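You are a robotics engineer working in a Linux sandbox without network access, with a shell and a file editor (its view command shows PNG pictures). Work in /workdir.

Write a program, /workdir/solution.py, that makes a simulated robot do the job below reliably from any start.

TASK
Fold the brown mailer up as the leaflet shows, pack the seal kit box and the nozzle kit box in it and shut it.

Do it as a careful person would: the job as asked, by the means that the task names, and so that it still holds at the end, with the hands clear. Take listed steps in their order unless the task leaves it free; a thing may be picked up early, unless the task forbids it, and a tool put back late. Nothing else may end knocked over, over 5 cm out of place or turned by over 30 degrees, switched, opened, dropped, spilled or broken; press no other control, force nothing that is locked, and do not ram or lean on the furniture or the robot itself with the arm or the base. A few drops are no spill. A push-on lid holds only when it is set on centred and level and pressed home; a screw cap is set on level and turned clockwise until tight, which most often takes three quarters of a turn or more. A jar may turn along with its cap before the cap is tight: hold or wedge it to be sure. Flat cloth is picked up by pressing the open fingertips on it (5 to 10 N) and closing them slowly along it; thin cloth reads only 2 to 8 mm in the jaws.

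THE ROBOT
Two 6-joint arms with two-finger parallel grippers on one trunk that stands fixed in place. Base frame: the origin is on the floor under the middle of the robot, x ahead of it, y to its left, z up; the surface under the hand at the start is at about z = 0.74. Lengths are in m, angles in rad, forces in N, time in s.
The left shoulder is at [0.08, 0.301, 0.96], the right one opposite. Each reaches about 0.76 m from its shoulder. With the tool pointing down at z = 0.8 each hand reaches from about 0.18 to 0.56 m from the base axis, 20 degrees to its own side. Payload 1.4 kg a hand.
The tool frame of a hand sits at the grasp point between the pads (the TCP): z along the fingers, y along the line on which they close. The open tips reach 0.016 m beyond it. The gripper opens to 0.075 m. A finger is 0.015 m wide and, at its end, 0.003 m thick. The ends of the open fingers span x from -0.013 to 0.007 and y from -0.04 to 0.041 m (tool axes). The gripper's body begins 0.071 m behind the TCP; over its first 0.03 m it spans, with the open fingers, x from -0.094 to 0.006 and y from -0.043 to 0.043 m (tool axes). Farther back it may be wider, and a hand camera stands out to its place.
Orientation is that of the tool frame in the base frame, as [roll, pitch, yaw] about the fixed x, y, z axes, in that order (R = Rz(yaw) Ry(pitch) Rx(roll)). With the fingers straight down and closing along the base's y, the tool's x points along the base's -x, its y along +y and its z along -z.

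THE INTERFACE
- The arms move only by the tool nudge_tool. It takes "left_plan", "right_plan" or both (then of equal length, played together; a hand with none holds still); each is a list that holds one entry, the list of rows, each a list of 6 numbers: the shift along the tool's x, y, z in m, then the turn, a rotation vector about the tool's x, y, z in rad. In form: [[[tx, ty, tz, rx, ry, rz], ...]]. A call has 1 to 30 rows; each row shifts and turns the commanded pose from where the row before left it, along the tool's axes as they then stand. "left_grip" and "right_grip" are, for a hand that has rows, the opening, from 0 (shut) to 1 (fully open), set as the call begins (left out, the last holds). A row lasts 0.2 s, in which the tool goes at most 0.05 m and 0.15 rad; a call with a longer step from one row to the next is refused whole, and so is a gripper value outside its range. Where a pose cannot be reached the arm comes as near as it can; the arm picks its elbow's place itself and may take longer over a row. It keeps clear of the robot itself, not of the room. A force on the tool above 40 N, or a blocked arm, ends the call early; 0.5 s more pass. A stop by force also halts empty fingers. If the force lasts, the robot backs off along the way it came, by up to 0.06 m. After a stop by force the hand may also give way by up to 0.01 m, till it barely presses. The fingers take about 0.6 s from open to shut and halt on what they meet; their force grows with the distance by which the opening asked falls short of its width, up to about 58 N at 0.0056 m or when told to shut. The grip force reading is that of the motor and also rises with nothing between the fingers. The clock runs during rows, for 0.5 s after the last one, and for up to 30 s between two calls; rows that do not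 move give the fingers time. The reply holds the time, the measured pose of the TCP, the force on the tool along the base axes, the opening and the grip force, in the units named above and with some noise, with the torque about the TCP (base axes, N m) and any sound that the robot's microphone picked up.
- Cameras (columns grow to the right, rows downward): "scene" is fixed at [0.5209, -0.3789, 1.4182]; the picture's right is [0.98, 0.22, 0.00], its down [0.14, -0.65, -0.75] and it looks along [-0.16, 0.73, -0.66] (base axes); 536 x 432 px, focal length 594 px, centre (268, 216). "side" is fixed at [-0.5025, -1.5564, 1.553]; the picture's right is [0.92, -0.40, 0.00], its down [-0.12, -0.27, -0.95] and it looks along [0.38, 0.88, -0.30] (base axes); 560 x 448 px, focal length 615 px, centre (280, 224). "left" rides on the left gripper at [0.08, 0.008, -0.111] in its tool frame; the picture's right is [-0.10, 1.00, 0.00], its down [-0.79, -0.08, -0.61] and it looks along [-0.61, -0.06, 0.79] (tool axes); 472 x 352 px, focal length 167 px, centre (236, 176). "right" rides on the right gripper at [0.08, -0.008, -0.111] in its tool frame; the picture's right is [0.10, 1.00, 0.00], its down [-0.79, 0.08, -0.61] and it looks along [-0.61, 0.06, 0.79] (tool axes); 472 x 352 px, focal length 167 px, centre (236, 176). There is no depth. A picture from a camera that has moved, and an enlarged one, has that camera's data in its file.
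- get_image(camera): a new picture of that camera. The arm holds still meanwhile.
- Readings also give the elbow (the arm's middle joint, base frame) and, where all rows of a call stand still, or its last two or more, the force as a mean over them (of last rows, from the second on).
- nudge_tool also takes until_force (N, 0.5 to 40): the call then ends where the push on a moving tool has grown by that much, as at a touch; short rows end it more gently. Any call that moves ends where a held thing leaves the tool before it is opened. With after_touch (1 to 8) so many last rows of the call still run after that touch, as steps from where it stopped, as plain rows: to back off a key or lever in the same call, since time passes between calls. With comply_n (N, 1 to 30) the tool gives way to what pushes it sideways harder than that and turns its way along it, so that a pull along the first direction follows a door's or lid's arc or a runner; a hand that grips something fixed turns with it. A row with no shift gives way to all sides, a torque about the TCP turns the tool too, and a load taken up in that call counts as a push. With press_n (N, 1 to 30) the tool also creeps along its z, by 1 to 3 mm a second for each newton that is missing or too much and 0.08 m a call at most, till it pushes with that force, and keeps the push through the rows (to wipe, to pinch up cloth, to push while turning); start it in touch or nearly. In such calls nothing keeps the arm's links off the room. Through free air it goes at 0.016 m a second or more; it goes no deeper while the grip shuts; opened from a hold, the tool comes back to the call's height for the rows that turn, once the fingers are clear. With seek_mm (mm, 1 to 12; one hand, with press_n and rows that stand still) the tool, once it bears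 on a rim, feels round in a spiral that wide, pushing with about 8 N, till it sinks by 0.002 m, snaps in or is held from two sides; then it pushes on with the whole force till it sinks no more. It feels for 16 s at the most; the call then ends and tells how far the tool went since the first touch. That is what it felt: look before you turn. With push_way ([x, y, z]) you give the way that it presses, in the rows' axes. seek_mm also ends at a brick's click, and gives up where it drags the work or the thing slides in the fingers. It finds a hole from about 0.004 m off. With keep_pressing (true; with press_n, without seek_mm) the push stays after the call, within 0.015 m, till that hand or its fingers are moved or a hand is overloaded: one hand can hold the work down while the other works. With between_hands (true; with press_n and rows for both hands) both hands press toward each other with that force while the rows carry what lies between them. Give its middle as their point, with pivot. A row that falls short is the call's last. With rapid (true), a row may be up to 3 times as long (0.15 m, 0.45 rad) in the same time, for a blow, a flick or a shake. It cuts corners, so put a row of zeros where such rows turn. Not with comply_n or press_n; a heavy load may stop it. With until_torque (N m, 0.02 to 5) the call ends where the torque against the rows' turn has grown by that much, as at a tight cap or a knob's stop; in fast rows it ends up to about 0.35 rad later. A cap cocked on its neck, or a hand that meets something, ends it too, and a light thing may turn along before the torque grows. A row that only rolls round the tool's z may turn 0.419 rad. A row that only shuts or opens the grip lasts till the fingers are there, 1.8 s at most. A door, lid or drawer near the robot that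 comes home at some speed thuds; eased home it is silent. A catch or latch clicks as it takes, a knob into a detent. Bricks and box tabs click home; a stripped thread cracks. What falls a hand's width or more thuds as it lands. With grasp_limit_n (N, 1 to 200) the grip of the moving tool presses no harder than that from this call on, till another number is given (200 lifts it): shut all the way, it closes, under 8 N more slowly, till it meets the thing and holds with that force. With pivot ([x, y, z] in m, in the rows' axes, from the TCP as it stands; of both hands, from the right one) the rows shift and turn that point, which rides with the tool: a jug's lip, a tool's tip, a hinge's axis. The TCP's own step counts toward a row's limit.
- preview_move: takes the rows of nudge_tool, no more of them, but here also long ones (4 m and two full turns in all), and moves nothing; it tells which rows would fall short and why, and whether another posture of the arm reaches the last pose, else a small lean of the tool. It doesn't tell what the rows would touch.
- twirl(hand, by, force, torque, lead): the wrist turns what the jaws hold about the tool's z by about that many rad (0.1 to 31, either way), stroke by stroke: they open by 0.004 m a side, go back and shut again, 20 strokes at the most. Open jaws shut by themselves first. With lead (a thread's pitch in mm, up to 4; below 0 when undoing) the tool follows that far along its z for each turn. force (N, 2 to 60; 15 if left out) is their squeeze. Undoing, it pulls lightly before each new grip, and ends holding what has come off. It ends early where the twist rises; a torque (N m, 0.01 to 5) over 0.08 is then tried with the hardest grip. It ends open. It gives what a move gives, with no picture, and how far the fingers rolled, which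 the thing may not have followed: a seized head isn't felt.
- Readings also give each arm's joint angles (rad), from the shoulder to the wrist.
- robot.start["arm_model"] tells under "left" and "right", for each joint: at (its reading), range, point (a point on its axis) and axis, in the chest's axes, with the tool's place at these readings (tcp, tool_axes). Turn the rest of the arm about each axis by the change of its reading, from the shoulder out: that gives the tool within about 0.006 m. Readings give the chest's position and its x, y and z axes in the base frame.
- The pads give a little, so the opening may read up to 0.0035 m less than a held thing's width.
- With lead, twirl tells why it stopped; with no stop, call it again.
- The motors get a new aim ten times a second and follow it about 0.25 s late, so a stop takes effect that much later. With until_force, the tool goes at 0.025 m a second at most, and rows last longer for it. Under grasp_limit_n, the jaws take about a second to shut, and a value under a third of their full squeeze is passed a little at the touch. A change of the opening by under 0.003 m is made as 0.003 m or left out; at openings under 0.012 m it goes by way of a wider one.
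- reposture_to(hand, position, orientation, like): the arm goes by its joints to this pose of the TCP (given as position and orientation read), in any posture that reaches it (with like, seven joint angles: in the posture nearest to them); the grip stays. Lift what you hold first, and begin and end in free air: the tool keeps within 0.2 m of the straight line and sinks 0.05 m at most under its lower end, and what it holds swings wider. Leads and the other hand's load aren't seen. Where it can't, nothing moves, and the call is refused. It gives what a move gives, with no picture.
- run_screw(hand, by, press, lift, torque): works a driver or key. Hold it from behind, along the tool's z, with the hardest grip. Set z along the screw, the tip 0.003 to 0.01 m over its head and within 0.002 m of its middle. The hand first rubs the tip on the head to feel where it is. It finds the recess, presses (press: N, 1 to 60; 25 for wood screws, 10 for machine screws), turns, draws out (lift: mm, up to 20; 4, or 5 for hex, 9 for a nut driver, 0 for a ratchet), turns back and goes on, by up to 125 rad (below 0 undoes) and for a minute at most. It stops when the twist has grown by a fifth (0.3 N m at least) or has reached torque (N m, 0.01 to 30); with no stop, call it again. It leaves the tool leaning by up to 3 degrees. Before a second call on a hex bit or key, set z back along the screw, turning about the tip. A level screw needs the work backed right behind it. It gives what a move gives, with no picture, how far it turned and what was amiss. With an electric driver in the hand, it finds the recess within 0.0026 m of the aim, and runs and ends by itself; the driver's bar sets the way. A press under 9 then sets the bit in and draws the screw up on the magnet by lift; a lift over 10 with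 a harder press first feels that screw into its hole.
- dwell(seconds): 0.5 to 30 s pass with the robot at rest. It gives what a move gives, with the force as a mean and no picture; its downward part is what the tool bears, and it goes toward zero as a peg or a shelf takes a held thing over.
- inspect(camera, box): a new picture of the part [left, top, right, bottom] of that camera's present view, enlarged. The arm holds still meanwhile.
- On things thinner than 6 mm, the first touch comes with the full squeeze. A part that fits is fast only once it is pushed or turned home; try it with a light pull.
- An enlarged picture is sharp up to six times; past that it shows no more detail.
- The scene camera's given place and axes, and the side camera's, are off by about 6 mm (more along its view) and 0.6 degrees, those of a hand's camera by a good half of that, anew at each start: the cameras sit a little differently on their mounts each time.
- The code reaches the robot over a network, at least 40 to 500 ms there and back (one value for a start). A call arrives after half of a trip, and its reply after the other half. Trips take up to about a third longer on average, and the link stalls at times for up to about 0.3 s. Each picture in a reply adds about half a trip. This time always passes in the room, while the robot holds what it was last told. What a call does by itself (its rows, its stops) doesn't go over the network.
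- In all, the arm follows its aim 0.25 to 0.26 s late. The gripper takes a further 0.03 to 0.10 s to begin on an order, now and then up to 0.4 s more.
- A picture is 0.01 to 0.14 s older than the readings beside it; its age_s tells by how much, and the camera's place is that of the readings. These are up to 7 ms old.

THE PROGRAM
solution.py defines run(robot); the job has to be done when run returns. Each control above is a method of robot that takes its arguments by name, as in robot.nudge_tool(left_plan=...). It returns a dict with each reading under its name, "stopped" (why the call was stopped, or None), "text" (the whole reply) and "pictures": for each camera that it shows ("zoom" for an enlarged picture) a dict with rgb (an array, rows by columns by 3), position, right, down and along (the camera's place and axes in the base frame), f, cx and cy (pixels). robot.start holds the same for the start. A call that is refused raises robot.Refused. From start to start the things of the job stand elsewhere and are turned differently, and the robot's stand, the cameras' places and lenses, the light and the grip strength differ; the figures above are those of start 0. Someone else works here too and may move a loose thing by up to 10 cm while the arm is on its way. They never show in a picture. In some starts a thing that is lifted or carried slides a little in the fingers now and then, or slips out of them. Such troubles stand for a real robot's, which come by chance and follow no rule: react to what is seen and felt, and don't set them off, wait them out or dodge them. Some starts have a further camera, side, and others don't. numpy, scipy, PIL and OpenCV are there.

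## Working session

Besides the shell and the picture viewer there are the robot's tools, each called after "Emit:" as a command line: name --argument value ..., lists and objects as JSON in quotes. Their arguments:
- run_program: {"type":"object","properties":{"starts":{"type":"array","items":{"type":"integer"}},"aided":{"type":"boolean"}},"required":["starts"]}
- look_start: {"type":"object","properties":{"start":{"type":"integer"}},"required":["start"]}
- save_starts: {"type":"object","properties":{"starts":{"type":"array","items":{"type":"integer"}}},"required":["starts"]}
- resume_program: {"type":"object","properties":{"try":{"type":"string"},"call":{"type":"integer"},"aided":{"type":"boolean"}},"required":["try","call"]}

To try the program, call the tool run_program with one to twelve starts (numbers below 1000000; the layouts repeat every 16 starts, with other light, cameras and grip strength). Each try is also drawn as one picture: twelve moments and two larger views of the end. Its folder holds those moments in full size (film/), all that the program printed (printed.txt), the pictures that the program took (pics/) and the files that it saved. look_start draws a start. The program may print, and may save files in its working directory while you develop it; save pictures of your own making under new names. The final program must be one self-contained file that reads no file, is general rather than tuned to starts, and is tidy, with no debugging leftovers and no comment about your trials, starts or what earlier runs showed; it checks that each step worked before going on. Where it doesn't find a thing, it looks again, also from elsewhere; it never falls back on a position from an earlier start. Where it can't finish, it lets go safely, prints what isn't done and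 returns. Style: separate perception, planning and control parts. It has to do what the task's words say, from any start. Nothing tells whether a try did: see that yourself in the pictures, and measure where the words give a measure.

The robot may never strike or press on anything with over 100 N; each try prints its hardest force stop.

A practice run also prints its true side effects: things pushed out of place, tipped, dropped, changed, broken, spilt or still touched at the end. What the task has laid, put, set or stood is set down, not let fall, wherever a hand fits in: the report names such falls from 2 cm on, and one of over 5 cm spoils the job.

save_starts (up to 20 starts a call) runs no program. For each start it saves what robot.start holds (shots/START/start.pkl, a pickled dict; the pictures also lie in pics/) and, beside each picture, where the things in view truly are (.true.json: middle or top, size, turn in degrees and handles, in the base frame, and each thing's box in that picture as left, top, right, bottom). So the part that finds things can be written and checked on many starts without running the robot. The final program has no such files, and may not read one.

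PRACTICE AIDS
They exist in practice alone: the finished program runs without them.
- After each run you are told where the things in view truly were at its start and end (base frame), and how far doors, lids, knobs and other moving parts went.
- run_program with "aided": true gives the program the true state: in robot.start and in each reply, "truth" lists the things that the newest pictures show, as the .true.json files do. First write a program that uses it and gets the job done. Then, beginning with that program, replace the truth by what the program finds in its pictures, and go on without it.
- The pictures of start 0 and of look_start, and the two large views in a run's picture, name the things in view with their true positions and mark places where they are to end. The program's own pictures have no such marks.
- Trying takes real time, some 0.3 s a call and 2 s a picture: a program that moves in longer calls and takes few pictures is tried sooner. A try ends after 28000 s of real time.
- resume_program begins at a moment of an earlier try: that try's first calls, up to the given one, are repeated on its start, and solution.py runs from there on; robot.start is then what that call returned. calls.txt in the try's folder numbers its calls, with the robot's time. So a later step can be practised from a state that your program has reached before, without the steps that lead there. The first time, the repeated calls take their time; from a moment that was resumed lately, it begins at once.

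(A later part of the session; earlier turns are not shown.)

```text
truly, at the start (base frame, m): brown mailer middle [0.394, -0.023, 0.741], turned -138.0 degrees; seal kit box middle [0.716, 0.03, 0.75], turned -102.0 degrees; brown mailer inside top [0.397, -0.026, 0.743], turned -138.0 degrees; nozzle kit box middle [0.362, -0.282, 0.75], turned 109.0 degrees; brown mailer front wall middle [0.339, 0.039, 0.741], turned to 0.0 degrees (shut 90.0, open 0.0); brown mailer right back ear middle [0.369, -0.155, 0.741], turned to 0.0 degrees (shut 90.0, open 0.0); brown mailer right lid wing middle [0.43, -0.212, 0.741], turned to 0.0 degrees (shut 90.0, open 0.0); brown mailer right wall top middle [0.279, -0.126, 0.741], turned to -0.0 degrees (shut 90.0, open 0.0); brown mailer right outer wall middle [0.305, -0.103, 0.741], turned to -0.0 degrees (shut 90.0, open 0.0); brown mailer left front ear middle [0.42, 0.11, 0.741], turned to -0.0 degrees (shut 90.0, open 0.0); brown mailer right inner wall middle [0.254, -0.149, 0.741], turned to -0.0 degrees (shut 90.0, open 0.0); brown mailer right front ear middle [0.26, -0.034, 0.741], turned to -0.0 degrees (shut 90.0, open 0.0); brown mailer back wall middle [0.45, -0.085, 0.741], turned to -0.0 degrees (shut 90.0, open 0.0); brown mailer left outer wall middle [0.483, 0.057, 0.741], turned to -0.0 degrees (shut 90.0, open 0.0); brown mailer lid middle [0.504, -0.145, 0.741], turned to -0.0 degrees (shut 90.0, open 0.0); port cap middle [0.176, -0.279, 0.751], turned -135.0 degrees
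truly, at the end (base frame, m): brown mailer middle [0.376, -0.041, 0.741], turned -51.0 degrees; seal kit box middle [0.373, -0.042, 0.753], turned 129.0 degrees; brown mailer inside top [0.379, -0.039, 0.743], turned -51.0 degrees; nozzle kit box middle [0.369, -0.04, 0.773], turned 129.0 degrees; inlet valve middle [0.302, -0.419, 0.753], turned -85.0 degrees; inlet valve middle [0.26, -0.377, 0.753], turned -110.0 degrees; inlet valve middle [0.217, -0.334, 0.753], turned -135.0 degrees; leaflet middle [0.375, -0.627, 0.873], turned -135.0 degrees; port cap middle [0.176, -0.279, 0.751], turned -135.0 degrees; brown mailer right wall top middle [0.43, -0.108, 0.804], turned to 92.8 degrees (shut 90.0, open 0.0); brown mailer right front ear middle [0.407, -0.126, 0.772], turned to 89.4 degrees (shut 90.0, open 0.0); brown mailer right outer wall middle [0.432, -0.11, 0.773], turned to 89.6 degrees (shut 90.0, open 0.0); brown mailer right lid wing middle [0.426, -0.1, 0.779], turned to 89.4 degrees (shut 90.0, open 0.0); brown mailer right inner wall middle [0.427, -0.105, 0.774], turned to 86.5 degrees (shut 90.0, open 0.0); brown mailer front wall middle [0.336, -0.074, 0.773], turned to 89.2 degrees (shut 90.0, open 0.0); brown mailer right back ear middle [0.452, -0.09, 0.771], turned to 89.5 degrees (shut 90.0, open 0.0)
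truly, parts that move: brown mailer front wall turns from 90 (shut) to 0 (open) degrees: 0 at the start, 0 to 147.4 on the way, 89.2 at the end; brown mailer right back ear turns from 90 (shut) to 0 (open) degrees: 0 at the start, -21.1 to 153.5 on the way, 89.5 at the end; brown mailer right lid wing turns from 90 (shut) to 0 (open) degrees: 0 at the start, 0 to 150.1 on the way, 89.4 at the end; brown mailer right wall top turns from 90 (shut) to 0 (open) degrees: -0 at the start, -0.1 to 98.6 on the way, 92.8 at the end; brown mailer right outer wall turns from 90 (shut) to 0 (open) degrees: -0 at the start, -0.1 to 90.4 on the way, 89.6 at the end; brown mailer left front ear turns from 90 (shut) to 0 (open) degrees: -0 at the start, -25.8 to 160.4 on the way, 89.4 at the end; brown mailer right inner wall turns from 90 (shut) to 0 (open) degrees: -0 at the start, -0.1 to 110.4 on the way, 86.5 at the end; brown mailer right front ear turns from 90 (shut) to 0 (open) degrees: -0 at the start, -25.8 to 157.5 on the way, 89.4 at the end
raising the front flap: the front flap did not come up
raising the front flap: the front flap did not come up
raising the front flap: a move ended early: stopped in row 6 (right hand): the force on the tool passed its limit at 40 N (the readings are from after the stop); the commanded pose is now the measured one
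raising the tuck flap: the tuck flap did not come up
raising the tuck flap: the tuck flap did not come up
raising the tuck flap: the tuck flap did not come up
The mailer is folded, packed and shut.

start 203: the program ran to its end; ended at 2174 s after 853 calls; force stops 0; side effects: none; picture: runs/107_start203/film.png
truly, at the start (base frame, m): brown mailer middle [0.449, -0.105, 0.741], turned -113.0 degrees; seal kit box middle [0.654, 0.118, 0.75], turned -130.0 degrees; brown mailer inside top [0.452, -0.107, 0.743], turned -113.0 degrees; nozzle kit box middle [0.352, -0.377, 0.75], turned -75.0 degrees; brown mailer right inner wall middle [0.376, -0.279, 0.741], turned to -0.0 degrees (shut 90.0, open 0.0); brown mailer right front ear middle [0.332, -0.173, 0.741], turned to -0.0 degrees (shut 90.0, open 0.0); brown mailer right wall top middle [0.389, -0.248, 0.741], turned to -0.0 degrees (shut 90.0, open 0.0); brown mailer right outer wall middle [0.403, -0.216, 0.741], turned to -0.0 degrees (shut 90.0, open 0.0); port cap middle [0.211, -0.385, 0.751], turned -135.0 degrees; inlet valve middle [0.252, -0.441, 0.753], turned -135.0 degrees; brown mailer right back ear middle [0.483, -0.236, 0.741], turned to 0.0 degrees (shut 90.0, open 0.0); brown mailer front wall middle [0.372, -0.073, 0.741], turned to 0.0 degrees (shut 90.0, open 0.0); inlet valve middle [0.295, -0.483, 0.753], turned -110.0 degrees; brown mailer back wall middle [0.526, -0.137, 0.741], turned to -0.0 degrees (shut 90.0, open 0.0); brown mailer right lid wing middle [0.562, -0.261, 0.741], turned to 0.0 degrees (shut 90.0, open 0.0); inlet valve middle [0.337, -0.525, 0.753], turned -85.0 degrees
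truly, at the end (base frame, m): brown mailer middle [0.364, -0.126, 0.741], turned -111.0 degrees; seal kit box middle [0.36, -0.119, 0.753], turned -112.0 degrees; brown mailer inside top [0.367, -0.127, 0.743], turned -111.0 degrees; nozzle kit box middle [0.359, -0.128, 0.773], turned -112.0 degrees; inlet valve middle [0.252, -0.441, 0.753], turned -135.0 degrees; port cap middle [0.168, -0.429, 0.751], turned -135.0 degrees; inlet valve middle [0.295, -0.483, 0.753], turned -110.0 degrees; port cap middle [0.124, -0.473, 0.751], turned -135.0 degrees; port cap middle [0.211, -0.385, 0.751], turned -135.0 degrees; inlet valve middle [0.337, -0.525, 0.753], turned -85.0 degrees; brown mailer left wall top middle [0.394, -0.046, 0.804], turned to 92.6 degrees (shut 90.0, open 0.0); brown mailer left front ear middle [0.367, -0.036, 0.772], turned to 89.4 degrees (shut 90.0, open 0.0); brown mailer left outer wall middle [0.396, -0.043, 0.773], turned to 89.6 degrees (shut 90.0, open 0.0); brown mailer left inner wall middle [0.393, -0.05, 0.774], turned to 86.7 degrees (shut 90.0, open 0.0); brown mailer left lid wing middle [0.393, -0.055, 0.779], turned to 91.3 degrees (shut 90.0, open 0.0); outlet valve middle [0.09, -0.688, 0.753], turned -110.0 degrees
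truly, parts that move: brown mailer right inner wall turns from 90 (shut) to 0 (open) degrees: -0 at the start, -0.1 to 108 on the way, 90.7 at the end; brown mailer right front ear turns from 90 (shut) to 0 (open) degrees: -0 at the start, -23.4 to 161.9 on the way, 89.5 at the end; brown mailer right wall top turns from 90 (shut) to 0 (open) degrees: -0 at the start, -0.1 to 98.7 on the way, 88.7 at the end; brown mailer right outer wall turns from 90 (shut) to 0 (open) degrees: -0 at the start, -0 to 90.5 on the way, 89.6 at the end; brown mailer right back ear turns from 90 (shut) to 0 (open) degrees: 0 at the start, -22.4 to 157.3 on the way, 89.5 at the end; brown mailer front wall turns from 90 (shut) to 0 (open) degrees: 0 at the start, 0 to 146.5 on the way, 89.2 at the end; brown mailer back wall turns from 90 (shut) to 0 (open) degrees: -0 at the start, -0.1 to 145.9 on the way, 91.2 at the end; brown mailer right lid wing turns from 90 (shut) to 0 (open) degrees: 0 at the start, -0.3 to 158 on the way, 94.3 at the end
raising the tuck flap: the tuck flap did not come up
drawing the seal kit box nearer: the seal kit box has been moved
The mailer is folded, packed and shut.

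start 204: the program ran to its end; ended at 1861 s after 872 calls; force stops 0; side effects: none; picture: runs/107_start204/film.png
truly, at the start (base frame, m): brown mailer middle [0.365, -0.034, 0.741], turned -156.0 degrees; seal kit box middle [0.655, 0.134, 0.75], turned -140.0 degrees; brown mailer inside top [0.367, -0.038, 0.743], turned -156.0 degrees; nozzle kit box middle [0.353, -0.342, 0.75], turned 102.0 degrees; brown mailer right lid wing middle [0.342, -0.225, 0.741], turned to 0.0 degrees (shut 90.0, open 0.0); brown mailer right back ear middle [0.301, -0.153, 0.741], turned to 0.0 degrees (shut 90.0, open 0.0); inlet valve middle [0.217, -0.334, 0.753], turned -135.0 degrees; brown mailer lid middle [0.433, -0.184, 0.741], turned to -0.0 degrees (shut 90.0, open 0.0); port cap middle [0.176, -0.279, 0.751], turned -135.0 degrees; inlet valve middle [0.26, -0.377, 0.753], turned -110.0 degrees; brown mailer tuck flap middle [0.465, -0.255, 0.741], turned to -0.0 degrees (shut 90.0, open 0.0); brown mailer back wall middle [0.399, -0.11, 0.741], turned to -0.0 degrees (shut 90.0, open 0.0); brown mailer right outer wall middle [0.256, -0.084, 0.741], turned to -0.0 degrees (shut 90.0, open 0.0); inlet valve middle [0.302, -0.419, 0.753], turned -85.0 degrees; brown mailer right wall top middle [0.224, -0.098, 0.741], turned to -0.0 degrees (shut 90.0, open 0.0); brown mailer right inner wall middle [0.193, -0.112, 0.741], turned to -0.0 degrees (shut 90.0, open 0.0)
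truly, at the end (base frame, m): brown mailer middle [0.463, 0.14, 0.741], turned -67.0 degrees; seal kit box middle [0.655, 0.134, 0.75], turned -140.0 degrees; brown mailer inside top [0.467, 0.141, 0.743], turned -67.0 degrees; nozzle kit box middle [0.353, -0.342, 0.75], turned 102.0 degrees; leaflet middle [0.679, -0.3, 0.873], turned -141.0 degrees; brown mailer left lid wing middle [0.47, 0.251, 0.854], turned to 0.3 degrees (shut 90.0, open 0.0); brown mailer right inner wall middle [0.513, 0.019, 0.814], turned to 70.6 degrees (shut 90.0, open 0.0); brown mailer right wall top middle [0.517, 0.01, 0.783], turned to 3.2 degrees (shut 90.0, open 0.0); brown mailer left wall top middle [0.43, 0.218, 0.805], turned to 85.6 degrees (shut 90.0, open 0.0); inlet valve middle [0.302, -0.419, 0.753], turned -85.0 degrees; inlet valve middle [0.26, -0.377, 0.753], turned -110.0 degrees; brown mailer right lid wing middle [0.547, 0.066, 0.854], turned to 0.4 degrees (shut 90.0, open 0.0); brown mailer left outer wall middle [0.429, 0.221, 0.773], turned to 89.6 degrees (shut 90.0, open 0.0); inlet valve middle [0.217, -0.334, 0.753], turned -135.0 degrees; brown mailer left back ear middle [0.457, 0.229, 0.772], turned to 89.4 degrees (shut 90.0, open 0.0); brown mailer right outer wall middle [0.506, 0.035, 0.761], turned to 38.6 degrees (shut 90.0, open 0.0)
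truly, parts that move: brown mailer right lid wing turns from 90 (shut) to 0 (open) degrees: 0 at the start, 0 to 0.7 on the way, 0.4 at the end; brown mailer right back ear turns from 90 (shut) to 0 (open) degrees: 0 at the start, -23.3 to 154.2 on the way, 92 at the end; brown mailer lid turns from 90 (shut) to 0 (open) degrees: -0 at the start, -0.1 to 16.5 on the way, 3.7 at the end; brown mailer tuck flap turns from 90 (shut) to 0 (open) degrees: -0 at the start, -37.1 to 136.1 on the way, 0.5 at the end; brown mailer back wall turns from 90 (shut) to 0 (open) degrees: -0 at the start, -0.1 to 146.2 on the way, 89.4 at the end; brown mailer right outer wall turns from 90 (shut) to 0 (open) degrees: -0 at the start, -0.1 to 90.7 on the way, 38.6 at the end; brown mailer right wall top turns from 90 (shut) to 0 (open) degrees: -0 at the start, -38.2 to 30.6 on the way, 3.2 at the end; brown mailer right inner wall turns from 90 (shut) to 0 (open) degrees: -0 at the start, -0.1 to 119.7 on the way, 70.6 at the end
raising the front flap: the front flap did not come up
raising the tuck flap: the tuck flap did not come up
raising the tuck flap: the tuck flap did not come up
rolling in the right side wall: the finger has jammed
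rolling in the right side wall: the finger has jammed
rolling in the right side wall: the finger has jammed
rolling in the right side wall: the finger has jammed
rolling in the right side wall: the finger has jammed
rolling in the right side wall: the finger has jammed
rolling in the right side wall: the finger has jammed
rolling in the right side wall: the finger has jammed
rolling in the right side wall: the finger has jammed
rolling in the right side wall: the finger has jammed
Stopped: rolling in the right side wall did not work. Not done: rolling in the right side wall, locking the right side wall, drawing the seal kit box nearer, packing the seal kit box, drawing the nozzle kit box nearer, packing the nozzle kit box, folding the left wing, folding the right wing, shutting the lid, pressing the lid home.

start 205: the program ran to its end; ended at 1712 s after 844 calls; force stops 0; side effects: none; picture: runs/107_start205/film.png
truly, at the start (base frame, m): brown mailer middle [0.456, -0.078, 0.741], turned -127.0 degrees; seal kit box middle [0.73, -0.025, 0.75], turned -105.0 degrees; brown mailer inside top [0.459, -0.08, 0.743], turned -127.0 degrees; nozzle kit box middle [0.389, -0.31, 0.75], turned 76.0 degrees; brown mailer left front ear middle [0.455, 0.057, 0.741], turned to -0.0 degrees (shut 90.0, open 0.0); brown mailer front wall middle [0.39, -0.028, 0.741], turned to 0.0 degrees (shut 90.0, open 0.0); brown mailer right inner wall middle [0.343, -0.229, 0.741], turned to -0.0 degrees (shut 90.0, open 0.0); brown mailer right front ear middle [0.327, -0.115, 0.741], turned to -0.0 degrees (shut 90.0, open 0.0); port cap middle [0.211, -0.315, 0.751], turned -135.0 degrees; brown mailer right wall top middle [0.364, -0.202, 0.741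], turned to -0.0 degrees (shut 90.0, open 0.0); brown mailer left outer wall middle [0.528, 0.018, 0.741], turned to -0.0 degrees (shut 90.0, open 0.0); inlet valve middle [0.252, -0.37, 0.753], turned -135.0 degrees; brown mailer left wall top middle [0.549, 0.046, 0.741], turned to -0.0 degrees (shut 90.0, open 0.0); brown mailer right outer wall middle [0.384, -0.174, 0.741], turned to -0.0 degrees (shut 90.0, open 0.0); inlet valve middle [0.295, -0.412, 0.753], turned -110.0 degrees; brown mailer left inner wall middle [0.569, 0.073, 0.741], turned to -0.0 degrees (shut 90.0, open 0.0)
truly, at the end (base frame, m): brown mailer middle [0.42, 0.016, 0.741], turned -112.0 degrees; seal kit box middle [0.415, 0.013, 0.753], turned -111.0 degrees; brown mailer inside top [0.424, 0.015, 0.743], turned -112.0 degrees; nozzle kit box middle [0.413, 0.011, 0.773], turned 68.0 degrees; inlet valve middle [0.295, -0.412, 0.753], turned -110.0 degrees; inlet valve middle [0.252, -0.37, 0.753], turned -135.0 degrees; inlet valve middle [0.337, -0.455, 0.753], turned -85.0 degrees; port cap middle [0.211, -0.315, 0.751], turned -135.0 degrees; port cap middle [0.168, -0.359, 0.751], turned -135.0 degrees; brown mailer left wall top middle [0.452, 0.095, 0.805], turned to 86.4 degrees (shut 90.0, open 0.0); brown mailer left front ear middle [0.425, 0.106, 0.772], turned to 89.5 degrees (shut 90.0, open 0.0); brown mailer left outer wall middle [0.454, 0.098, 0.773], turned to 89.6 degrees (shut 90.0, open 0.0); brown mailer right wall top middle [0.388, -0.063, 0.805], turned to 87.4 degrees (shut 90.0, open 0.0); brown mailer left inner wall middle [0.451, 0.092, 0.774], turned to 92.9 degrees (shut 90.0, open 0.0); brown mailer left lid wing middle [0.451, 0.087, 0.779],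 turned to 89.1 degrees (shut 90.0, open 0.0); brown mailer right back ear middle [0.415, -0.073, 0.771], turned to 89.5 degrees (shut 90.0, open 0.0)
truly, parts that move: brown mailer left front ear turns from 90 (shut) to 0 (open) degrees: -0 at the start, -24.9 to 164 on the way, 89.5 at the end; brown mailer front wall turns from 90 (shut) to 0 (open) degrees: 0 at the start, 0 to 147.1 on the way, 89.2 at the end; brown mailer right inner wall turns from 90 (shut) to 0 (open) degrees: -0 at the start, -0.1 to 103.9 on the way, 91.9 at the end; brown mailer right front ear turns from 90 (shut) to 0 (open) degrees: -0 at the start, -24.9 to 155.7 on the way, 89.4 at the end; brown mailer right wall top turns from 90 (shut) to 0 (open) degrees: -0 at the start, -0.2 to 99 on the way, 87.4 at the end; brown mailer left outer wall turns from 90 (shut) to 0 (open) degrees: -0 at the start, -0.1 to 90.4 on the way, 89.6 at the end; brown mailer left wall top turns from 90 (shut) to 0 (open) degrees: -0 at the start, -0 to 98.4 on the way, 86.4 at the end; brown mailer right outer wall turns from 90 (shut) to 0 (open) degrees: -0 at the start, -0 to 90.4 on the way, 89.6 at the end
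raising the front flap: the front flap did not come up
raising the tuck flap: the tuck flap did not come up
raising the tuck flap: the tuck flap did not come up
raising the tuck flap: the tuck flap did not come up
packing the seal kit box: the seal kit box has slipped out of the hand
The mailer is folded, packed and shut.

start 206: the program ran to its end; ended at 2111 s after 1021 calls; force stops 1, the hardest at 40 N; side effects: none; picture: runs/107_start206/film.png
truly, at the start (base frame, m): brown mailer middle [0.284, -0.12, 0.741], turned -137.0 degrees; seal kit box middle [0.557, -0.045, 0.75], turned 123.0 degrees; brown mailer inside top [0.286, -0.123, 0.743], turned -137.0 degrees; nozzle kit box middle [0.236, -0.332, 0.75], turned -7.0 degrees; brown mailer right lid wing middle [0.324, -0.309, 0.741], turned to 0.0 degrees (shut 90.0, open 0.0); brown mailer right back ear middle [0.262, -0.254, 0.741], turned to 0.0 degrees (shut 90.0, open 0.0); brown mailer lid middle [0.397, -0.24, 0.741], turned to -0.0 degrees (shut 90.0, open 0.0); brown mailer back wall middle [0.341, -0.181, 0.741], turned to -0.0 degrees (shut 90.0, open 0.0); brown mailer tuck flap middle [0.45, -0.296, 0.741], turned to -0.0 degrees (shut 90.0, open 0.0); brown mailer right outer wall middle [0.196, -0.203, 0.741], turned to -0.0 degrees (shut 90.0, open 0.0); brown mailer right wall top middle [0.171, -0.227, 0.741], turned to -0.0 degrees (shut 90.0, open 0.0); brown mailer right inner wall middle [0.146, -0.25, 0.741], turned to -0.0 degrees (shut 90.0, open 0.0); inlet valve middle [0.189, -0.448, 0.753], turned -110.0 degrees; brown mailer left lid wing middle [0.469, -0.171, 0.741], turned to 0.0 degrees (shut 90.0, open 0.0); inlet valve middle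 [0.231, -0.49, 0.753], turned -85.0 degrees; brown mailer left back ear middle [0.418, -0.106, 0.741], turned to 0.0 degrees (shut 90.0, open 0.0)
truly, at the end (base frame, m): brown mailer middle [0.367, -0.1, 0.741], turned -100.0 degrees; seal kit box middle [0.362, -0.104, 0.753], turned 81.0 degrees; brown mailer inside top [0.371, -0.101, 0.743], turned -100.0 degrees; nozzle kit box middle [0.364, -0.1, 0.773], turned 82.0 degrees; inlet valve middle [0.231, -0.49, 0.753], turned -85.0 degrees; leaflet middle [0.305, -0.698, 0.873], turned -135.0 degrees; inlet valve middle [0.189, -0.448, 0.753], turned -110.0 degrees; brown mailer left wall top middle [0.381, -0.016, 0.804], turned to 91.2 degrees (shut 90.0, open 0.0); brown mailer left outer wall middle [0.382, -0.013, 0.773], turned to 89.6 degrees (shut 90.0, open 0.0); brown mailer left front ear middle [0.352, -0.011, 0.772], turned to 89.5 degrees (shut 90.0, open 0.0); brown mailer left inner wall middle [0.38, -0.02, 0.774], turned to 88.1 degrees (shut 90.0, open 0.0); brown mailer left lid wing middle [0.381, -0.025, 0.779], turned to 91.5 degrees (shut 90.0, open 0.0); brown mailer right wall top middle [0.352, -0.184, 0.804], turned to 92.4 degrees (shut 90.0, open 0.0); brown mailer left back ear middle [0.409, -0.021, 0.771], turned to 89.5 degrees (shut 90.0, open 0.0); leaflet middle [0.659, -0.329, 0.873], turned -125.0 degrees; brown mailer right back ear middle [0.38, -0.189, 0.771], turned to 89.5 degrees (shut 90.0, open 0.0)
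truly, parts that move: brown mailer right lid wing turns from 90 (shut) to 0 (open) degrees: 0 at the start, 0 to 153 on the way, 91.2 at the end; brown mailer right back ear turns from 90 (shut) to 0 (open) degrees: 0 at the start, -19.5 to 153 on the way, 89.5 at the end; brown mailer lid turns from 90 (shut) to 0 (open) degrees: -0 at the start, -0.1 to 91.5 on the way, 91.4 at the end; brown mailer back wall turns from 90 (shut) to 0 (open) degrees: -0 at the start, -0.2 to 144.8 on the way, 91.2 at the end; brown mailer tuck flap turns from 90 (shut) to 0 (open) degrees: -0 at the start, -39.9 to 138.3 on the way, 88.1 at the end; brown mailer right outer wall turns from 90 (shut) to 0 (open) degrees: -0 at the start, -0.1 to 90.4 on the way, 89.6 at the end; brown mailer right wall top turns from 90 (shut) to 0 (open) degrees: -0 at the start, -0.1 to 99.1 on the way, 92.4 at the end; brown mailer right inner wall turns from 90 (shut) to 0 (open) degrees: -0 at the start, -0.1 to 110.1 on the way, 86.9 at the end
raising the front flap: the front flap did not come up
raising the front flap: a move ended early: stopped in row 5 (right hand): the force on the tool passed its limit at 40 N (the readings are from after the stop); the commanded pose is now the measured one
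raising the tuck flap: the tuck flap did not come up
The mailer is folded, packed and shut.

start 207: the program ran to its end; ended at 1924 s after 955 calls; force stops 0; side effects: none; picture: runs/107_start207/film.png
truly, at the start (base frame, m): brown mailer middle [0.471, -0.102, 0.741], turned -106.0 degrees; seal kit box middle [0.745, 0.119, 0.75], turned 130.0 degrees; brown mailer inside top [0.475, -0.103, 0.743], turned -106.0 degrees; nozzle kit box middle [0.462, -0.394, 0.75], turned 1.0 degrees; brown mailer right front ear middle [0.364, -0.184, 0.741], turned to -0.0 degrees (shut 90.0, open 0.0); brown mailer right wall top middle [0.429, -0.251, 0.741], turned to -0.0 degrees (shut 90.0, open 0.0); brown mailer right inner wall middle [0.42, -0.284, 0.741], turned to -0.0 degrees (shut 90.0, open 0.0); port cap middle [0.247, -0.35, 0.751], turned -135.0 degrees; brown mailer right outer wall middle [0.439, -0.218, 0.741], turned to -0.0 degrees (shut 90.0, open 0.0); inlet valve middle [0.288, -0.405, 0.753], turned -135.0 degrees; brown mailer front wall middle [0.392, -0.08, 0.741], turned to 0.0 degrees (shut 90.0, open 0.0); port cap middle [0.203, -0.394, 0.751], turned -135.0 degrees; brown mailer right back ear middle [0.521, -0.228, 0.741], turned to 0.0 degrees (shut 90.0, open 0.0); inlet valve middle [0.33, -0.448, 0.753], turned -110.0 degrees; port cap middle [0.159, -0.438, 0.751], turned -135.0 degrees; inlet valve middle [0.373, -0.49, 0.753], turned -85.0 degrees
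truly, at the end (base frame, m): brown mailer middle [0.432, -0.068, 0.741], turned -109.0 degrees; seal kit box middle [0.432, -0.067, 0.753], turned 71.0 degrees; brown mailer inside top [0.436, -0.069, 0.743], turned -109.0 degrees; nozzle kit box middle [0.431, -0.066, 0.773], turned 72.0 degrees; port cap middle [0.203, -0.394, 0.751], turned -135.0 degrees; inlet valve middle [0.288, -0.405, 0.753], turned -135.0 degrees; port cap middle [0.159, -0.438, 0.751], turned -135.0 degrees; inlet valve middle [0.33, -0.448, 0.753], turned -110.0 degrees; port cap middle [0.247, -0.35, 0.751], turned -135.0 degrees; inlet valve middle [0.373, -0.49, 0.753], turned -85.0 degrees; brown mailer left wall top middle [0.46, 0.013, 0.805], turned to 85.7 degrees (shut 90.0, open 0.0); brown mailer left front ear middle [0.433, 0.022, 0.772], turned to 89.4 degrees (shut 90.0, open 0.0); brown mailer left outer wall middle [0.462, 0.016, 0.773], turned to 89.6 degrees (shut 90.0, open 0.0); brown mailer left inner wall middle [0.459, 0.009, 0.774], turned to 93.6 degrees (shut 90.0, open 0.0); brown mailer left lid wing middle [0.459, 0.005, 0.779], turned to 89.6 degrees (shut 90.0, open 0.0); outlet valve middle [0.125, -0.653, 0.753], turned -110.0 degrees
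truly, parts that move: brown mailer right front ear turns from 90 (shut) to 0 (open) degrees: -0 at the start, -23.1 to 157.3 on the way, 89.4 at the end; brown mailer right wall top turns from 90 (shut) to 0 (open) degrees: -0 at the start, -0 to 99.2 on the way, 93.7 at the end; brown mailer right inner wall turns from 90 (shut) to 0 (open) degrees: -0 at the start, -0.1 to 110.6 on the way, 85.7 at the end; brown mailer right outer wall turns from 90 (shut) to 0 (open) degrees: -0 at the start, -0.1 to 90.4 on the way, 89.6 at the end; brown mailer front wall turns from 90 (shut) to 0 (open) degrees: 0 at the start, 0 to 146.4 on the way, 89.2 at the end; brown mailer right back ear turns from 90 (shut) to 0 (open) degrees: 0 at the start, -21.3 to 154.6 on the way, 89.5 at the end; brown mailer back wall turns from 90 (shut) to 0 (open) degrees: -0 at the start, -0.1 to 145.5 on the way, 91.2 at the end; brown mailer right lid wing turns from 90 (shut) to 0 (open) degrees: 0 at the start, 0 to 156.2 on the way, 93.1 at the end
raising the front flap: the front flap did not come up
raising the tuck flap: the tuck flap did not come up
raising the tuck flap: the tuck flap did not come up
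rolling in the left side wall: the finger has jammed
The mailer is folded, packed and shut.

start 208: the program ran to its end; ended at 2024 s after 866 calls; force stops 0; side effects: none; picture: runs/107_start208/film.png
truly, at the start (base frame, m): brown mailer middle [0.406, 0.284, 0.741], turned -25.0 degrees; seal kit box middle [0.231, 0.576, 0.75], turned 82.0 degrees; brown mailer inside top [0.408, 0.288, 0.743], turned -25.0 degrees; nozzle kit box middle [0.239, 0.028, 0.75], turned 35.0 degrees; port cap middle [0.322, -0.073, 0.751], turned -90.0 degrees; inlet valve middle [0.39, -0.083, 0.753], turned -90.0 degrees; port cap middle [0.322, -0.135, 0.751], turned -90.0 degrees; brown mailer left outer wall middle [0.297, 0.334, 0.741], turned to -0.0 degrees (shut 90.0, open 0.0); brown mailer left wall top middle [0.266, 0.349, 0.741], turned to -0.0 degrees (shut 90.0, open 0.0); brown mailer left inner wall middle [0.235, 0.363, 0.741], turned to -0.0 degrees (shut 90.0, open 0.0); inlet valve middle [0.45, -0.083, 0.753], turned -65.0 degrees; brown mailer left front ear middle [0.274, 0.255, 0.741], turned to -0.0 degrees (shut 90.0, open 0.0); brown mailer left back ear middle [0.343, 0.403, 0.741], turned to 0.0 degrees (shut 90.0, open 0.0); brown mailer front wall middle [0.372, 0.209, 0.741], turned to 0.0 degrees (shut 90.0, open 0.0); port cap middle [0.322, -0.197, 0.751], turned -90.0 degrees; brown mailer back wall middle [0.441, 0.359, 0.741], turned to -0.0 degrees (shut 90.0, open 0.0)
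truly, at the end (base frame, m): brown mailer middle [0.339, 0.212, 0.741], turned -63.0 degrees; seal kit box middle [0.338, 0.206, 0.753], turned -63.0 degrees; brown mailer inside top [0.343, 0.214, 0.743], turned -63.0 degrees; nozzle kit box middle [0.336, 0.207, 0.773], turned -63.0 degrees; port cap middle [0.322, -0.135, 0.751], turned -90.0 degrees; port cap middle [0.322, -0.073, 0.751], turned -90.0 degrees; port cap middle [0.322, -0.197, 0.751], turned -90.0 degrees; inlet valve middle [0.39, -0.083, 0.753], turned -90.0 degrees; port cap middle [0.322, -0.259, 0.751], turned -90.0 degrees; inlet valve middle [0.45, -0.083, 0.753], turned -65.0 degrees; port cap middle [0.322, -0.321, 0.751], turned -90.0 degrees; inlet valve middle [0.51, -0.083, 0.753], turned -40.0 degrees; brown mailer right wall top middle [0.378, 0.137, 0.805], turned to 88.6 degrees (shut 90.0, open 0.0); brown mailer right front ear middle [0.352, 0.123, 0.772], turned to 89.4 degrees (shut 90.0, open 0.0); port cap middle [0.322, -0.383, 0.751], turned -90.0 degrees; outlet valve middle [0.39, -0.373, 0.753], turned -90.0 degrees
truly, parts that move: brown mailer left outer wall turns from 90 (shut) to 0 (open) degrees: -0 at the start, -0.1 to 90.4 on the way, 89.6 at the end; brown mailer left wall top turns from 90 (shut) to 0 (open) degrees: -0 at the start, -0.1 to 98.6 on the way, 90.7 at the end; brown mailer left inner wall turns from 90 (shut) to 0 (open) degrees: -0 at the start, -0 to 110.1 on the way, 88.6 at the end; brown mailer left front ear turns from 90 (shut) to 0 (open) degrees: -0 at the start, -25.2 to 163.5 on the way, 89.4 at the end; brown mailer left back ear turns from 90 (shut) to 0 (open) degrees: 0 at the start, -10.2 to 153.1 on the way, 89.5 at the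 end; brown mailer front wall turns from 90 (shut) to 0 (open) degrees: 0 at the start, 0 to 147.2 on the way, 89.2 at the end; brown mailer back wall turns from 90 (shut) to 0 (open) degrees: -0 at the start, -0.1 to 146 on the way, 91.2 at the end; brown mailer right front ear turns from 90 (shut) to 0 (open) degrees: -0 at the start, -25.2 to 158.8 on the way, 89.4 at the end
raising the front flap: the front flap did not come up
raising the tuck flap: the tuck flap did not come up
raising the tuck flap: the tuck flap did not come up
The mailer is folded, packed and shut.

start 209: the program ran to its end; ended at 1435 s after 727 calls; force stops 0; side effects: none; picture: runs/107_start209/film.png
truly, at the start (base frame, m): brown mailer middle [0.417, -0.062, 0.741], turned -164.0 degrees; seal kit box middle [0.714, 0.062, 0.75], turned -158.0 degrees; brown mailer inside top [0.419, -0.066, 0.743], turned -164.0 degrees; nozzle kit box middle [0.309, -0.303, 0.75], turned -53.0 degrees; brown mailer right lid wing middle [0.367, -0.248, 0.741], turned to 0.0 degrees (shut 90.0, open 0.0); brown mailer right back ear middle [0.337, -0.171, 0.741], turned to 0.0 degrees (shut 90.0, open 0.0); inlet valve middle [0.217, -0.334, 0.753], turned -135.0 degrees; port cap middle [0.176, -0.279, 0.751], turned -135.0 degrees; inlet valve middle [0.26, -0.377, 0.753], turned -110.0 degrees; brown mailer right wall top middle [0.269, -0.106, 0.741], turned to -0.0 degrees (shut 90.0, open 0.0); brown mailer right outer wall middle [0.302, -0.096, 0.741], turned to -0.0 degrees (shut 90.0, open 0.0); brown mailer right inner wall middle [0.236, -0.115, 0.741], turned to -0.0 degrees (shut 90.0, open 0.0); brown mailer lid middle [0.463, -0.22, 0.741],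 turned to -0.0 degrees (shut 90.0, open 0.0); brown mailer back wall middle [0.441, -0.142, 0.741], turned to -0.0 degrees (shut 90.0, open 0.0); inlet valve middle [0.302, -0.419, 0.753], turned -85.0 degrees; brown mailer tuck flap middle [0.485, -0.295, 0.741], turned to -0.0 degrees (shut 90.0, open 0.0)
truly, at the end (base frame, m): brown mailer middle [0.376, -0.081, 0.741], turned -50.0 degrees; seal kit box middle [0.37, -0.083, 0.753], turned 129.0 degrees; brown mailer inside top [0.379, -0.079, 0.743], turned -50.0 degrees; nozzle kit box middle [0.309, -0.303, 0.75], turned -53.0 degrees; inlet valve middle [0.302, -0.419, 0.753], turned -85.0 degrees; inlet valve middle [0.26, -0.377, 0.753], turned -110.0 degrees; leaflet middle [0.375, -0.627, 0.873], turned -135.0 degrees; inlet valve middle [0.217, -0.334, 0.753], turned -135.0 degrees; brown mailer left lid wing middle [0.352, 0.028, 0.854], turned to 0.1 degrees (shut 90.0, open 0.0); port cap middle [0.176, -0.279, 0.751], turned -135.0 degrees; brown mailer right wall top middle [0.43, -0.147, 0.805], turned to 86.9 degrees (shut 90.0, open 0.0); brown mailer right front ear middle [0.408, -0.165, 0.772], turned to 89.5 degrees (shut 90.0, open 0.0); brown mailer right lid wing middle [0.479, -0.125, 0.854], turned to 0.2 degrees (shut 90.0, open 0.0); brown mailer right outer wall middle [0.432, -0.149, 0.773], turned to 89.6 degrees (shut 90.0, open 0.0); brown mailer right inner wall middle [0.428, -0.144, 0.774], turned to 92.5 degrees (shut 90.0, open 0.0); brown mailer front wall middle [0.336, -0.114, 0.773], turned to 89.5 degrees (shut 90.0, open 0.0)
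truly, parts that move: brown mailer right lid wing turns from 90 (shut) to 0 (open) degrees: 0 at the start, 0 to 0.6 on the way, 0.2 at the end; brown mailer right back ear turns from 90 (shut) to 0 (open) degrees: 0 at the start, -27.8 to 155 on the way, 89.4 at the end; brown mailer right wall top turns from 90 (shut) to 0 (open) degrees: -0 at the start, -0.1 to 98.6 on the way, 86.9 at the end; brown mailer right outer wall turns from 90 (shut) to 0 (open) degrees: -0 at the start, -0.1 to 90.5 on the way, 89.6 at the end; brown mailer right inner wall turns from 90 (shut) to 0 (open) degrees: -0 at the start, -0.1 to 110.4 on the way, 92.5 at the end; brown mailer lid turns from 90 (shut) to 0 (open) degrees: -0 at the start, -0.1 to 15.8 on the way, 1.6 at the end; brown mailer back wall turns from 90 (shut) to 0 (open) degrees: -0 at the start, -0.1 to 148.1 on the way, 89.3 at the end; brown mailer tuck flap turns from 90 (shut) to 0 (open) degrees: -0 at the start, -36.3 to 142.3 on the way, 0.6 at the end
raising the front flap: the front flap did not come up
Stopped: the seal kit box is not in sight. Not done: packing the seal kit box, drawing the nozzle kit box nearer, packing the nozzle kit box, folding the left wing, folding the right wing, shutting the lid, pressing the lid home.

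start 210: the program ran to its end; ended at 1750 s after 871 calls; force stops 1, the hardest at 40 N; side effects: none; picture: runs/107_start210/film.png
truly, at the start (base frame, m): brown mailer middle [0.31, 0.203, 0.741], turned -176.0 degrees; seal kit box middle [0.425, 0.413, 0.75], turned 139.0 degrees; brown mailer inside top [0.31, 0.199, 0.743], turned -176.0 degrees; nozzle kit box middle [0.364, -0.089, 0.75], turned 3.0 degrees; brown mailer right lid wing middle [0.222, 0.032, 0.741], turned to 0.0 degrees (shut 90.0, open 0.0); brown mailer lid middle [0.322, 0.039, 0.741], turned to -0.0 degrees (shut 90.0, open 0.0); brown mailer right back ear middle [0.208, 0.114, 0.741], turned to 0.0 degrees (shut 90.0, open 0.0); brown mailer back wall middle [0.316, 0.12, 0.741], turned to -0.0 degrees (shut 90.0, open 0.0); brown mailer tuck flap middle [0.327, -0.038, 0.741], turned to -0.0 degrees (shut 90.0, open 0.0); brown mailer front wall middle [0.303, 0.286, 0.741], turned to 0.0 degrees (shut 90.0, open 0.0); brown mailer right outer wall middle [0.19, 0.194, 0.741], turned to -0.0 degrees (shut 90.0, open 0.0); brown mailer right front ear middle [0.196, 0.276, 0.741], turned to -0.0 degrees (shut 90.0, open 0.0); brown mailer left lid wing middle [0.422, 0.047, 0.741], turned to 0.0 degrees (shut 90.0, open 0.0); brown mailer right wall top middle [0.155, 0.192, 0.741], turned to -0.0 degrees (shut 90.0, open 0.0); brown mailer left back ear middle [0.423, 0.13, 0.741], turned to 0.0 degrees (shut 90.0, open 0.0); brown mailer right inner wall middle [0.121, 0.189, 0.741], turned to -0.0 degrees (shut 90.0, open 0.0)
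truly, at the end (base frame, m): brown mailer middle [0.336, 0.09, 0.741], turned -72.0 degrees; seal kit box middle [0.332, 0.088, 0.753], turned -72.0 degrees; brown mailer inside top [0.34, 0.091, 0.743], turned -72.0 degrees; nozzle kit box middle [0.33, 0.096, 0.773], turned -73.0 degrees; port cap middle [0.322, -0.297, 0.751], turned -90.0 degrees; port cap middle [0.322, -0.235, 0.751], turned -90.0 degrees; port cap middle [0.322, -0.359, 0.751], turned -90.0 degrees; port cap middle [0.322, -0.173, 0.751], turned -90.0 degrees; inlet valve middle [0.39, -0.183, 0.753], turned -90.0 degrees; port cap middle [0.322, -0.421, 0.751], turned -90.0 degrees; inlet valve middle [0.45, -0.183, 0.753], turned -65.0 degrees; port cap middle [0.322, -0.483, 0.751], turned -90.0 degrees; outlet valve middle [0.39, -0.473, 0.753], turned -90.0 degrees; inlet valve middle [0.51, -0.183, 0.753], turned -40.0 degrees; outlet valve middle [0.45, -0.473, 0.753], turned -65.0 degrees; brown mailer right wall top middle [0.362, 0.008, 0.804], turned to 93.9 degrees (shut 90.0, open 0.0)
truly, parts that move: brown mailer right lid wing turns from 90 (shut) to 0 (open) degrees: 0 at the start, -0.2 to 157.3 on the way, 93.3 at the end; brown mailer lid turns from 90 (shut) to 0 (open) degrees: -0 at the start, -0.1 to 91.5 on the way, 91.4 at the end; brown mailer right back ear turns from 90 (shut) to 0 (open) degrees: 0 at the start, -20.2 to 150.8 on the way, 89.5 at the end; brown mailer back wall turns from 90 (shut) to 0 (open) degrees: -0 at the start, -0.1 to 145.1 on the way, 91.2 at the end; brown mailer tuck flap turns from 90 (shut) to 0 (open) degrees: -0 at the start, -38 to 139.3 on the way, 88.1 at the end; brown mailer front wall turns from 90 (shut) to 0 (open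) degrees: 0 at the start, 0 to 148.5 on the way, 89.2 at the end; brown mailer right outer wall turns from 90 (shut) to 0 (open) degrees: -0 at the start, -0.1 to 90.4 on the way, 89.6 at the end; brown mailer right front ear turns from 90 (shut) to 0 (open) degrees: -0 at the start, -27.8 to 157.6 on the way, 89.4 at the end
raising the front flap: a move ended early: stopped in row 5 (left hand): the force on the tool passed its limit at 40 N (the readings are from after the stop); the commanded pose is now the measured one
raising the tuck flap: the tuck flap did not come up
raising the tuck flap: the tuck flap did not come up
The mailer is folded, packed and shut.

start 211: the program ran to its end; ended at 1739 s after 810 calls; force stops 0; side effects: none; picture: runs/107_start211/film.png
truly, at the start (base frame, m): brown mailer middle [0.388, -0.091, 0.741], turned -163.0 degrees; seal kit box middle [0.685, 0.045, 0.75], turned 174.0 degrees; brown mailer inside top [0.389, -0.095, 0.743], turned -163.0 degrees; nozzle kit box middle [0.235, -0.327, 0.75], turned 177.0 degrees; brown mailer right back ear middle [0.31, -0.201, 0.741], turned to 0.0 degrees (shut 90.0, open 0.0); brown mailer right lid wing middle [0.342, -0.277, 0.741], turned to 0.0 degrees (shut 90.0, open 0.0); brown mailer back wall middle [0.413, -0.17, 0.741], turned to -0.0 degrees (shut 90.0, open 0.0); brown mailer right outer wall middle [0.274, -0.126, 0.741], turned to -0.0 degrees (shut 90.0, open 0.0); brown mailer lid middle [0.437, -0.248, 0.741], turned to -0.0 degrees (shut 90.0, open 0.0); brown mailer right wall top middle [0.24, -0.137, 0.741], turned to -0.0 degrees (shut 90.0, open 0.0); brown mailer right inner wall middle [0.208, -0.147, 0.741], turned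 to -0.0 degrees (shut 90.0, open 0.0); brown mailer tuck flap middle [0.46, -0.322, 0.741], turned to -0.0 degrees (shut 90.0, open 0.0); brown mailer right front ear middle [0.261, -0.045, 0.741], turned to -0.0 degrees (shut 90.0, open 0.0); brown mailer left back ear middle [0.515, -0.137, 0.741], turned to 0.0 degrees (shut 90.0, open 0.0); brown mailer left lid wing middle [0.533, -0.218, 0.741], turned to 0.0 degrees (shut 90.0, open 0.0); brown mailer front wall middle [0.364, -0.012, 0.741], turned to 0.0 degrees (shut 90.0, open 0.0)
truly, at the end (base frame, m): brown mailer middle [0.33, -0.092, 0.741], turned -62.0 degrees; seal kit box middle [0.329, -0.088, 0.753], turned 118.0 degrees; brown mailer inside top [0.334, -0.09, 0.743], turned -62.0 degrees; nozzle kit box middle [0.327, -0.091, 0.773], turned -62.0 degrees; inlet valve middle [0.231, -0.49, 0.753], turned -85.0 degrees; inlet valve middle [0.189, -0.448, 0.753], turned -110.0 degrees; leaflet middle [0.305, -0.698, 0.873], turned -135.0 degrees; brown mailer right front ear middle [0.345, -0.181, 0.772], turned to 89.4 degrees (shut 90.0, open 0.0); brown mailer right wall top middle [0.371, -0.167, 0.805], turned to 87.1 degrees (shut 90.0, open 0.0); brown mailer right outer wall middle [0.372, -0.17, 0.773], turned to 89.6 degrees (shut 90.0, open 0.0); brown mailer right inner wall middle [0.369, -0.164, 0.774], turned to 92.2 degrees (shut 90.0, open 0.0); brown mailer right lid wing middle [0.368, -0.159, 0.779], turned to 90.1 degrees (shut 90.0, open 0.0); brown mailer right back ear middle [0.396, -0.153, 0.771], turned to 89.5 degrees (shut 90.0, open 0.0); brown mailer front wall middle [0.285, -0.117, 0.773], turned to 89.2 degrees (shut 90.0, open 0.0); brown mailer tuck flap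 middle [0.287, -0.115, 0.772], turned to 88.2 degrees (shut 90.0, open 0.0); brown mailer lid middle [0.33, -0.092, 0.802], turned to 91.4 degrees (shut 90.0, open 0.0)
truly, parts that move: brown mailer right back ear turns from 90 (shut) to 0 (open) degrees: 0 at the start, -21.8 to 153.6 on the way, 89.5 at the end; brown mailer right lid wing turns from 90 (shut) to 0 (open) degrees: 0 at the start, 0 to 151.4 on the way, 90.1 at the end; brown mailer back wall turns from 90 (shut) to 0 (open) degrees: -0 at the start, -0.1 to 145.7 on the way, 91.2 at the end; brown mailer right outer wall turns from 90 (shut) to 0 (open) degrees: -0 at the start, -0 to 90.4 on the way, 89.6 at the end; brown mailer lid turns from 90 (shut) to 0 (open) degrees: -0 at the start, -1.3 to 91.5 on the way, 91.4 at the end; brown mailer right wall top turns from 90 (shut) to 0 (open) degrees: -0 at the start, -0.1 to 99.2 on the way, 87.1 at the end; brown mailer right inner wall turns from 90 (shut) to 0 (open) degrees: -0 at the start, -0.1 to 98.9 on the way, 92.2 at the end; brown mailer tuck flap turns from 90 (shut) to 0 (open) degrees: -0 at the start, -35.2 to 133.9 on the way, 88.2 at the end
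raising the front flap: the front flap did not come up
raising the tuck flap: the tuck flap did not come up
raising the tuck flap: the tuck flap did not come up
shutting the lid: the tuck flap has not gone in
The mailer is folded, packed and shut.
```

```bash
cd /workdir && cat runs/107_start200/printed.txt | cut -c1-150 | head -20; ls runs/107_start200/pics | tail -20; wc -l runs/107_start200/calls.txt; ls runs/107_start209/pics | tail -20; tail -60 runs/107_start209/calls.txt | cut -c1-160
```

```text
raising the front flap: the front flap did not come up
raising the front flap: a move ended early: stopped in row 4 (right hand): the force on the tool passed its limit at 40 N (the readings are from after
raising the tuck flap: the tuck flap did not come up
drawing the seal kit box nearer: the left hand has no clear way in or out
moving the mailer: the left hand has no clear way in or out
moving the mailer: the left hand has no clear way in or out
moving the mailer: the left hand has no clear way in or out
moving the mailer: the left hand has no clear way in or out
moving the mailer: the left hand has no clear way in or out
moving the mailer: the left hand has no clear way in or out
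moving the mailer: the left hand has no clear way in or out
moving the mailer: the left hand has no clear way in or out
drawing the seal kit box nearer: the left hand has no clear way in or out
moving the mailer: the left hand has no clear way in or out
moving the mailer: the left hand has no clear way in or out
moving the mailer: the left hand has no clear way in or out
moving the mailer: the left hand has no clear way in or out
moving the mailer: the left hand has no clear way in or out
moving the mailer: the left hand has no clear way in or out
moving the mailer: the left hand has no clear way in or out
988_scene.json
988_scene.png
989_zoom.json
989_zoom.png
990_zoom.json
990_zoom.png
991_zoom.json
991_zoom.png
992_left.json
992_left.png
993_zoom.json
993_zoom.png
994_zoom.json
994_zoom.png
995_left.json
995_left.png
996_zoom.json
996_zoom.png
999_zoom.json
999_zoom.png
966 runs/107_start200/calls.txt
763_scene.json
763_scene.png
764_zoom.json
764_zoom.png
765_zoom.json
765_zoom.png
766_zoom.json
766_zoom.png
767_zoom.json
767_zoom.png
768_zoom.json
768_zoom.png
769_zoom.json
769_zoom.png
770_zoom.json
770_zoom.png
771_zoom.json
771_zoom.png
772_zoom.json
772_zoom.png
668 1380.0 s inspect
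669 1380.5 s inspect
670 1380.7 s inspect
671 1381.1 s inspect
672 1381.4 s inspect
673 1381.9 s inspect
674 1382.2 s inspect
675 1382.6 s inspect
676 1382.9 s inspect
677 1388.5 s nudge_tool
678 1390.0 s nudge_tool
679 1393.6 s nudge_tool
680 1393.8 s get_image
681 1394.1 s get_image
682 1394.5 s inspect
683 1394.9 s inspect
684 1395.2 s inspect
685 1395.6 s inspect
686 1395.9 s inspect
687 1396.2 s inspect
688 1396.7 s inspect
689 1397.0 s inspect
690 1397.3 s inspect
691 1397.7 s inspect
692 1398.0 s inspect
693 1398.3 s inspect
694 1406.4 s nudge_tool
695 1407.4 s nudge_tool
696 1407.6 s get_image
697 1407.9 s get_image
698 1408.3 s inspect
699 1408.6 s inspect
700 1409.0 s inspect
701 1409.3 s inspect
702 1409.5 s inspect
703 1410.0 s inspect
704 1410.3 s inspect
705 1410.6 s inspect
706 1411.0 s inspect
707 1411.3 s inspect
708 1411.6 s inspect
709 1412.0 s inspect
710 1412.3 s inspect
711 1412.6 s inspect
712 1420.7 s nudge_tool
713 1423.3 s nudge_tool
714 1423.5 s get_image
715 1423.8 s get_image
716 1424.3 s inspect
717 1424.8 s inspect
718 1425.0 s inspect
719 1425.5 s inspect
720 1425.8 s inspect
721 1426.2 s inspect
722 1426.5 s inspect
723 1426.9 s inspect
724 1427.2 s inspect
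725 1428.9 s nudge_tool
726 1430.4 s nudge_tool
727 1434.9 s nudge_tool
```

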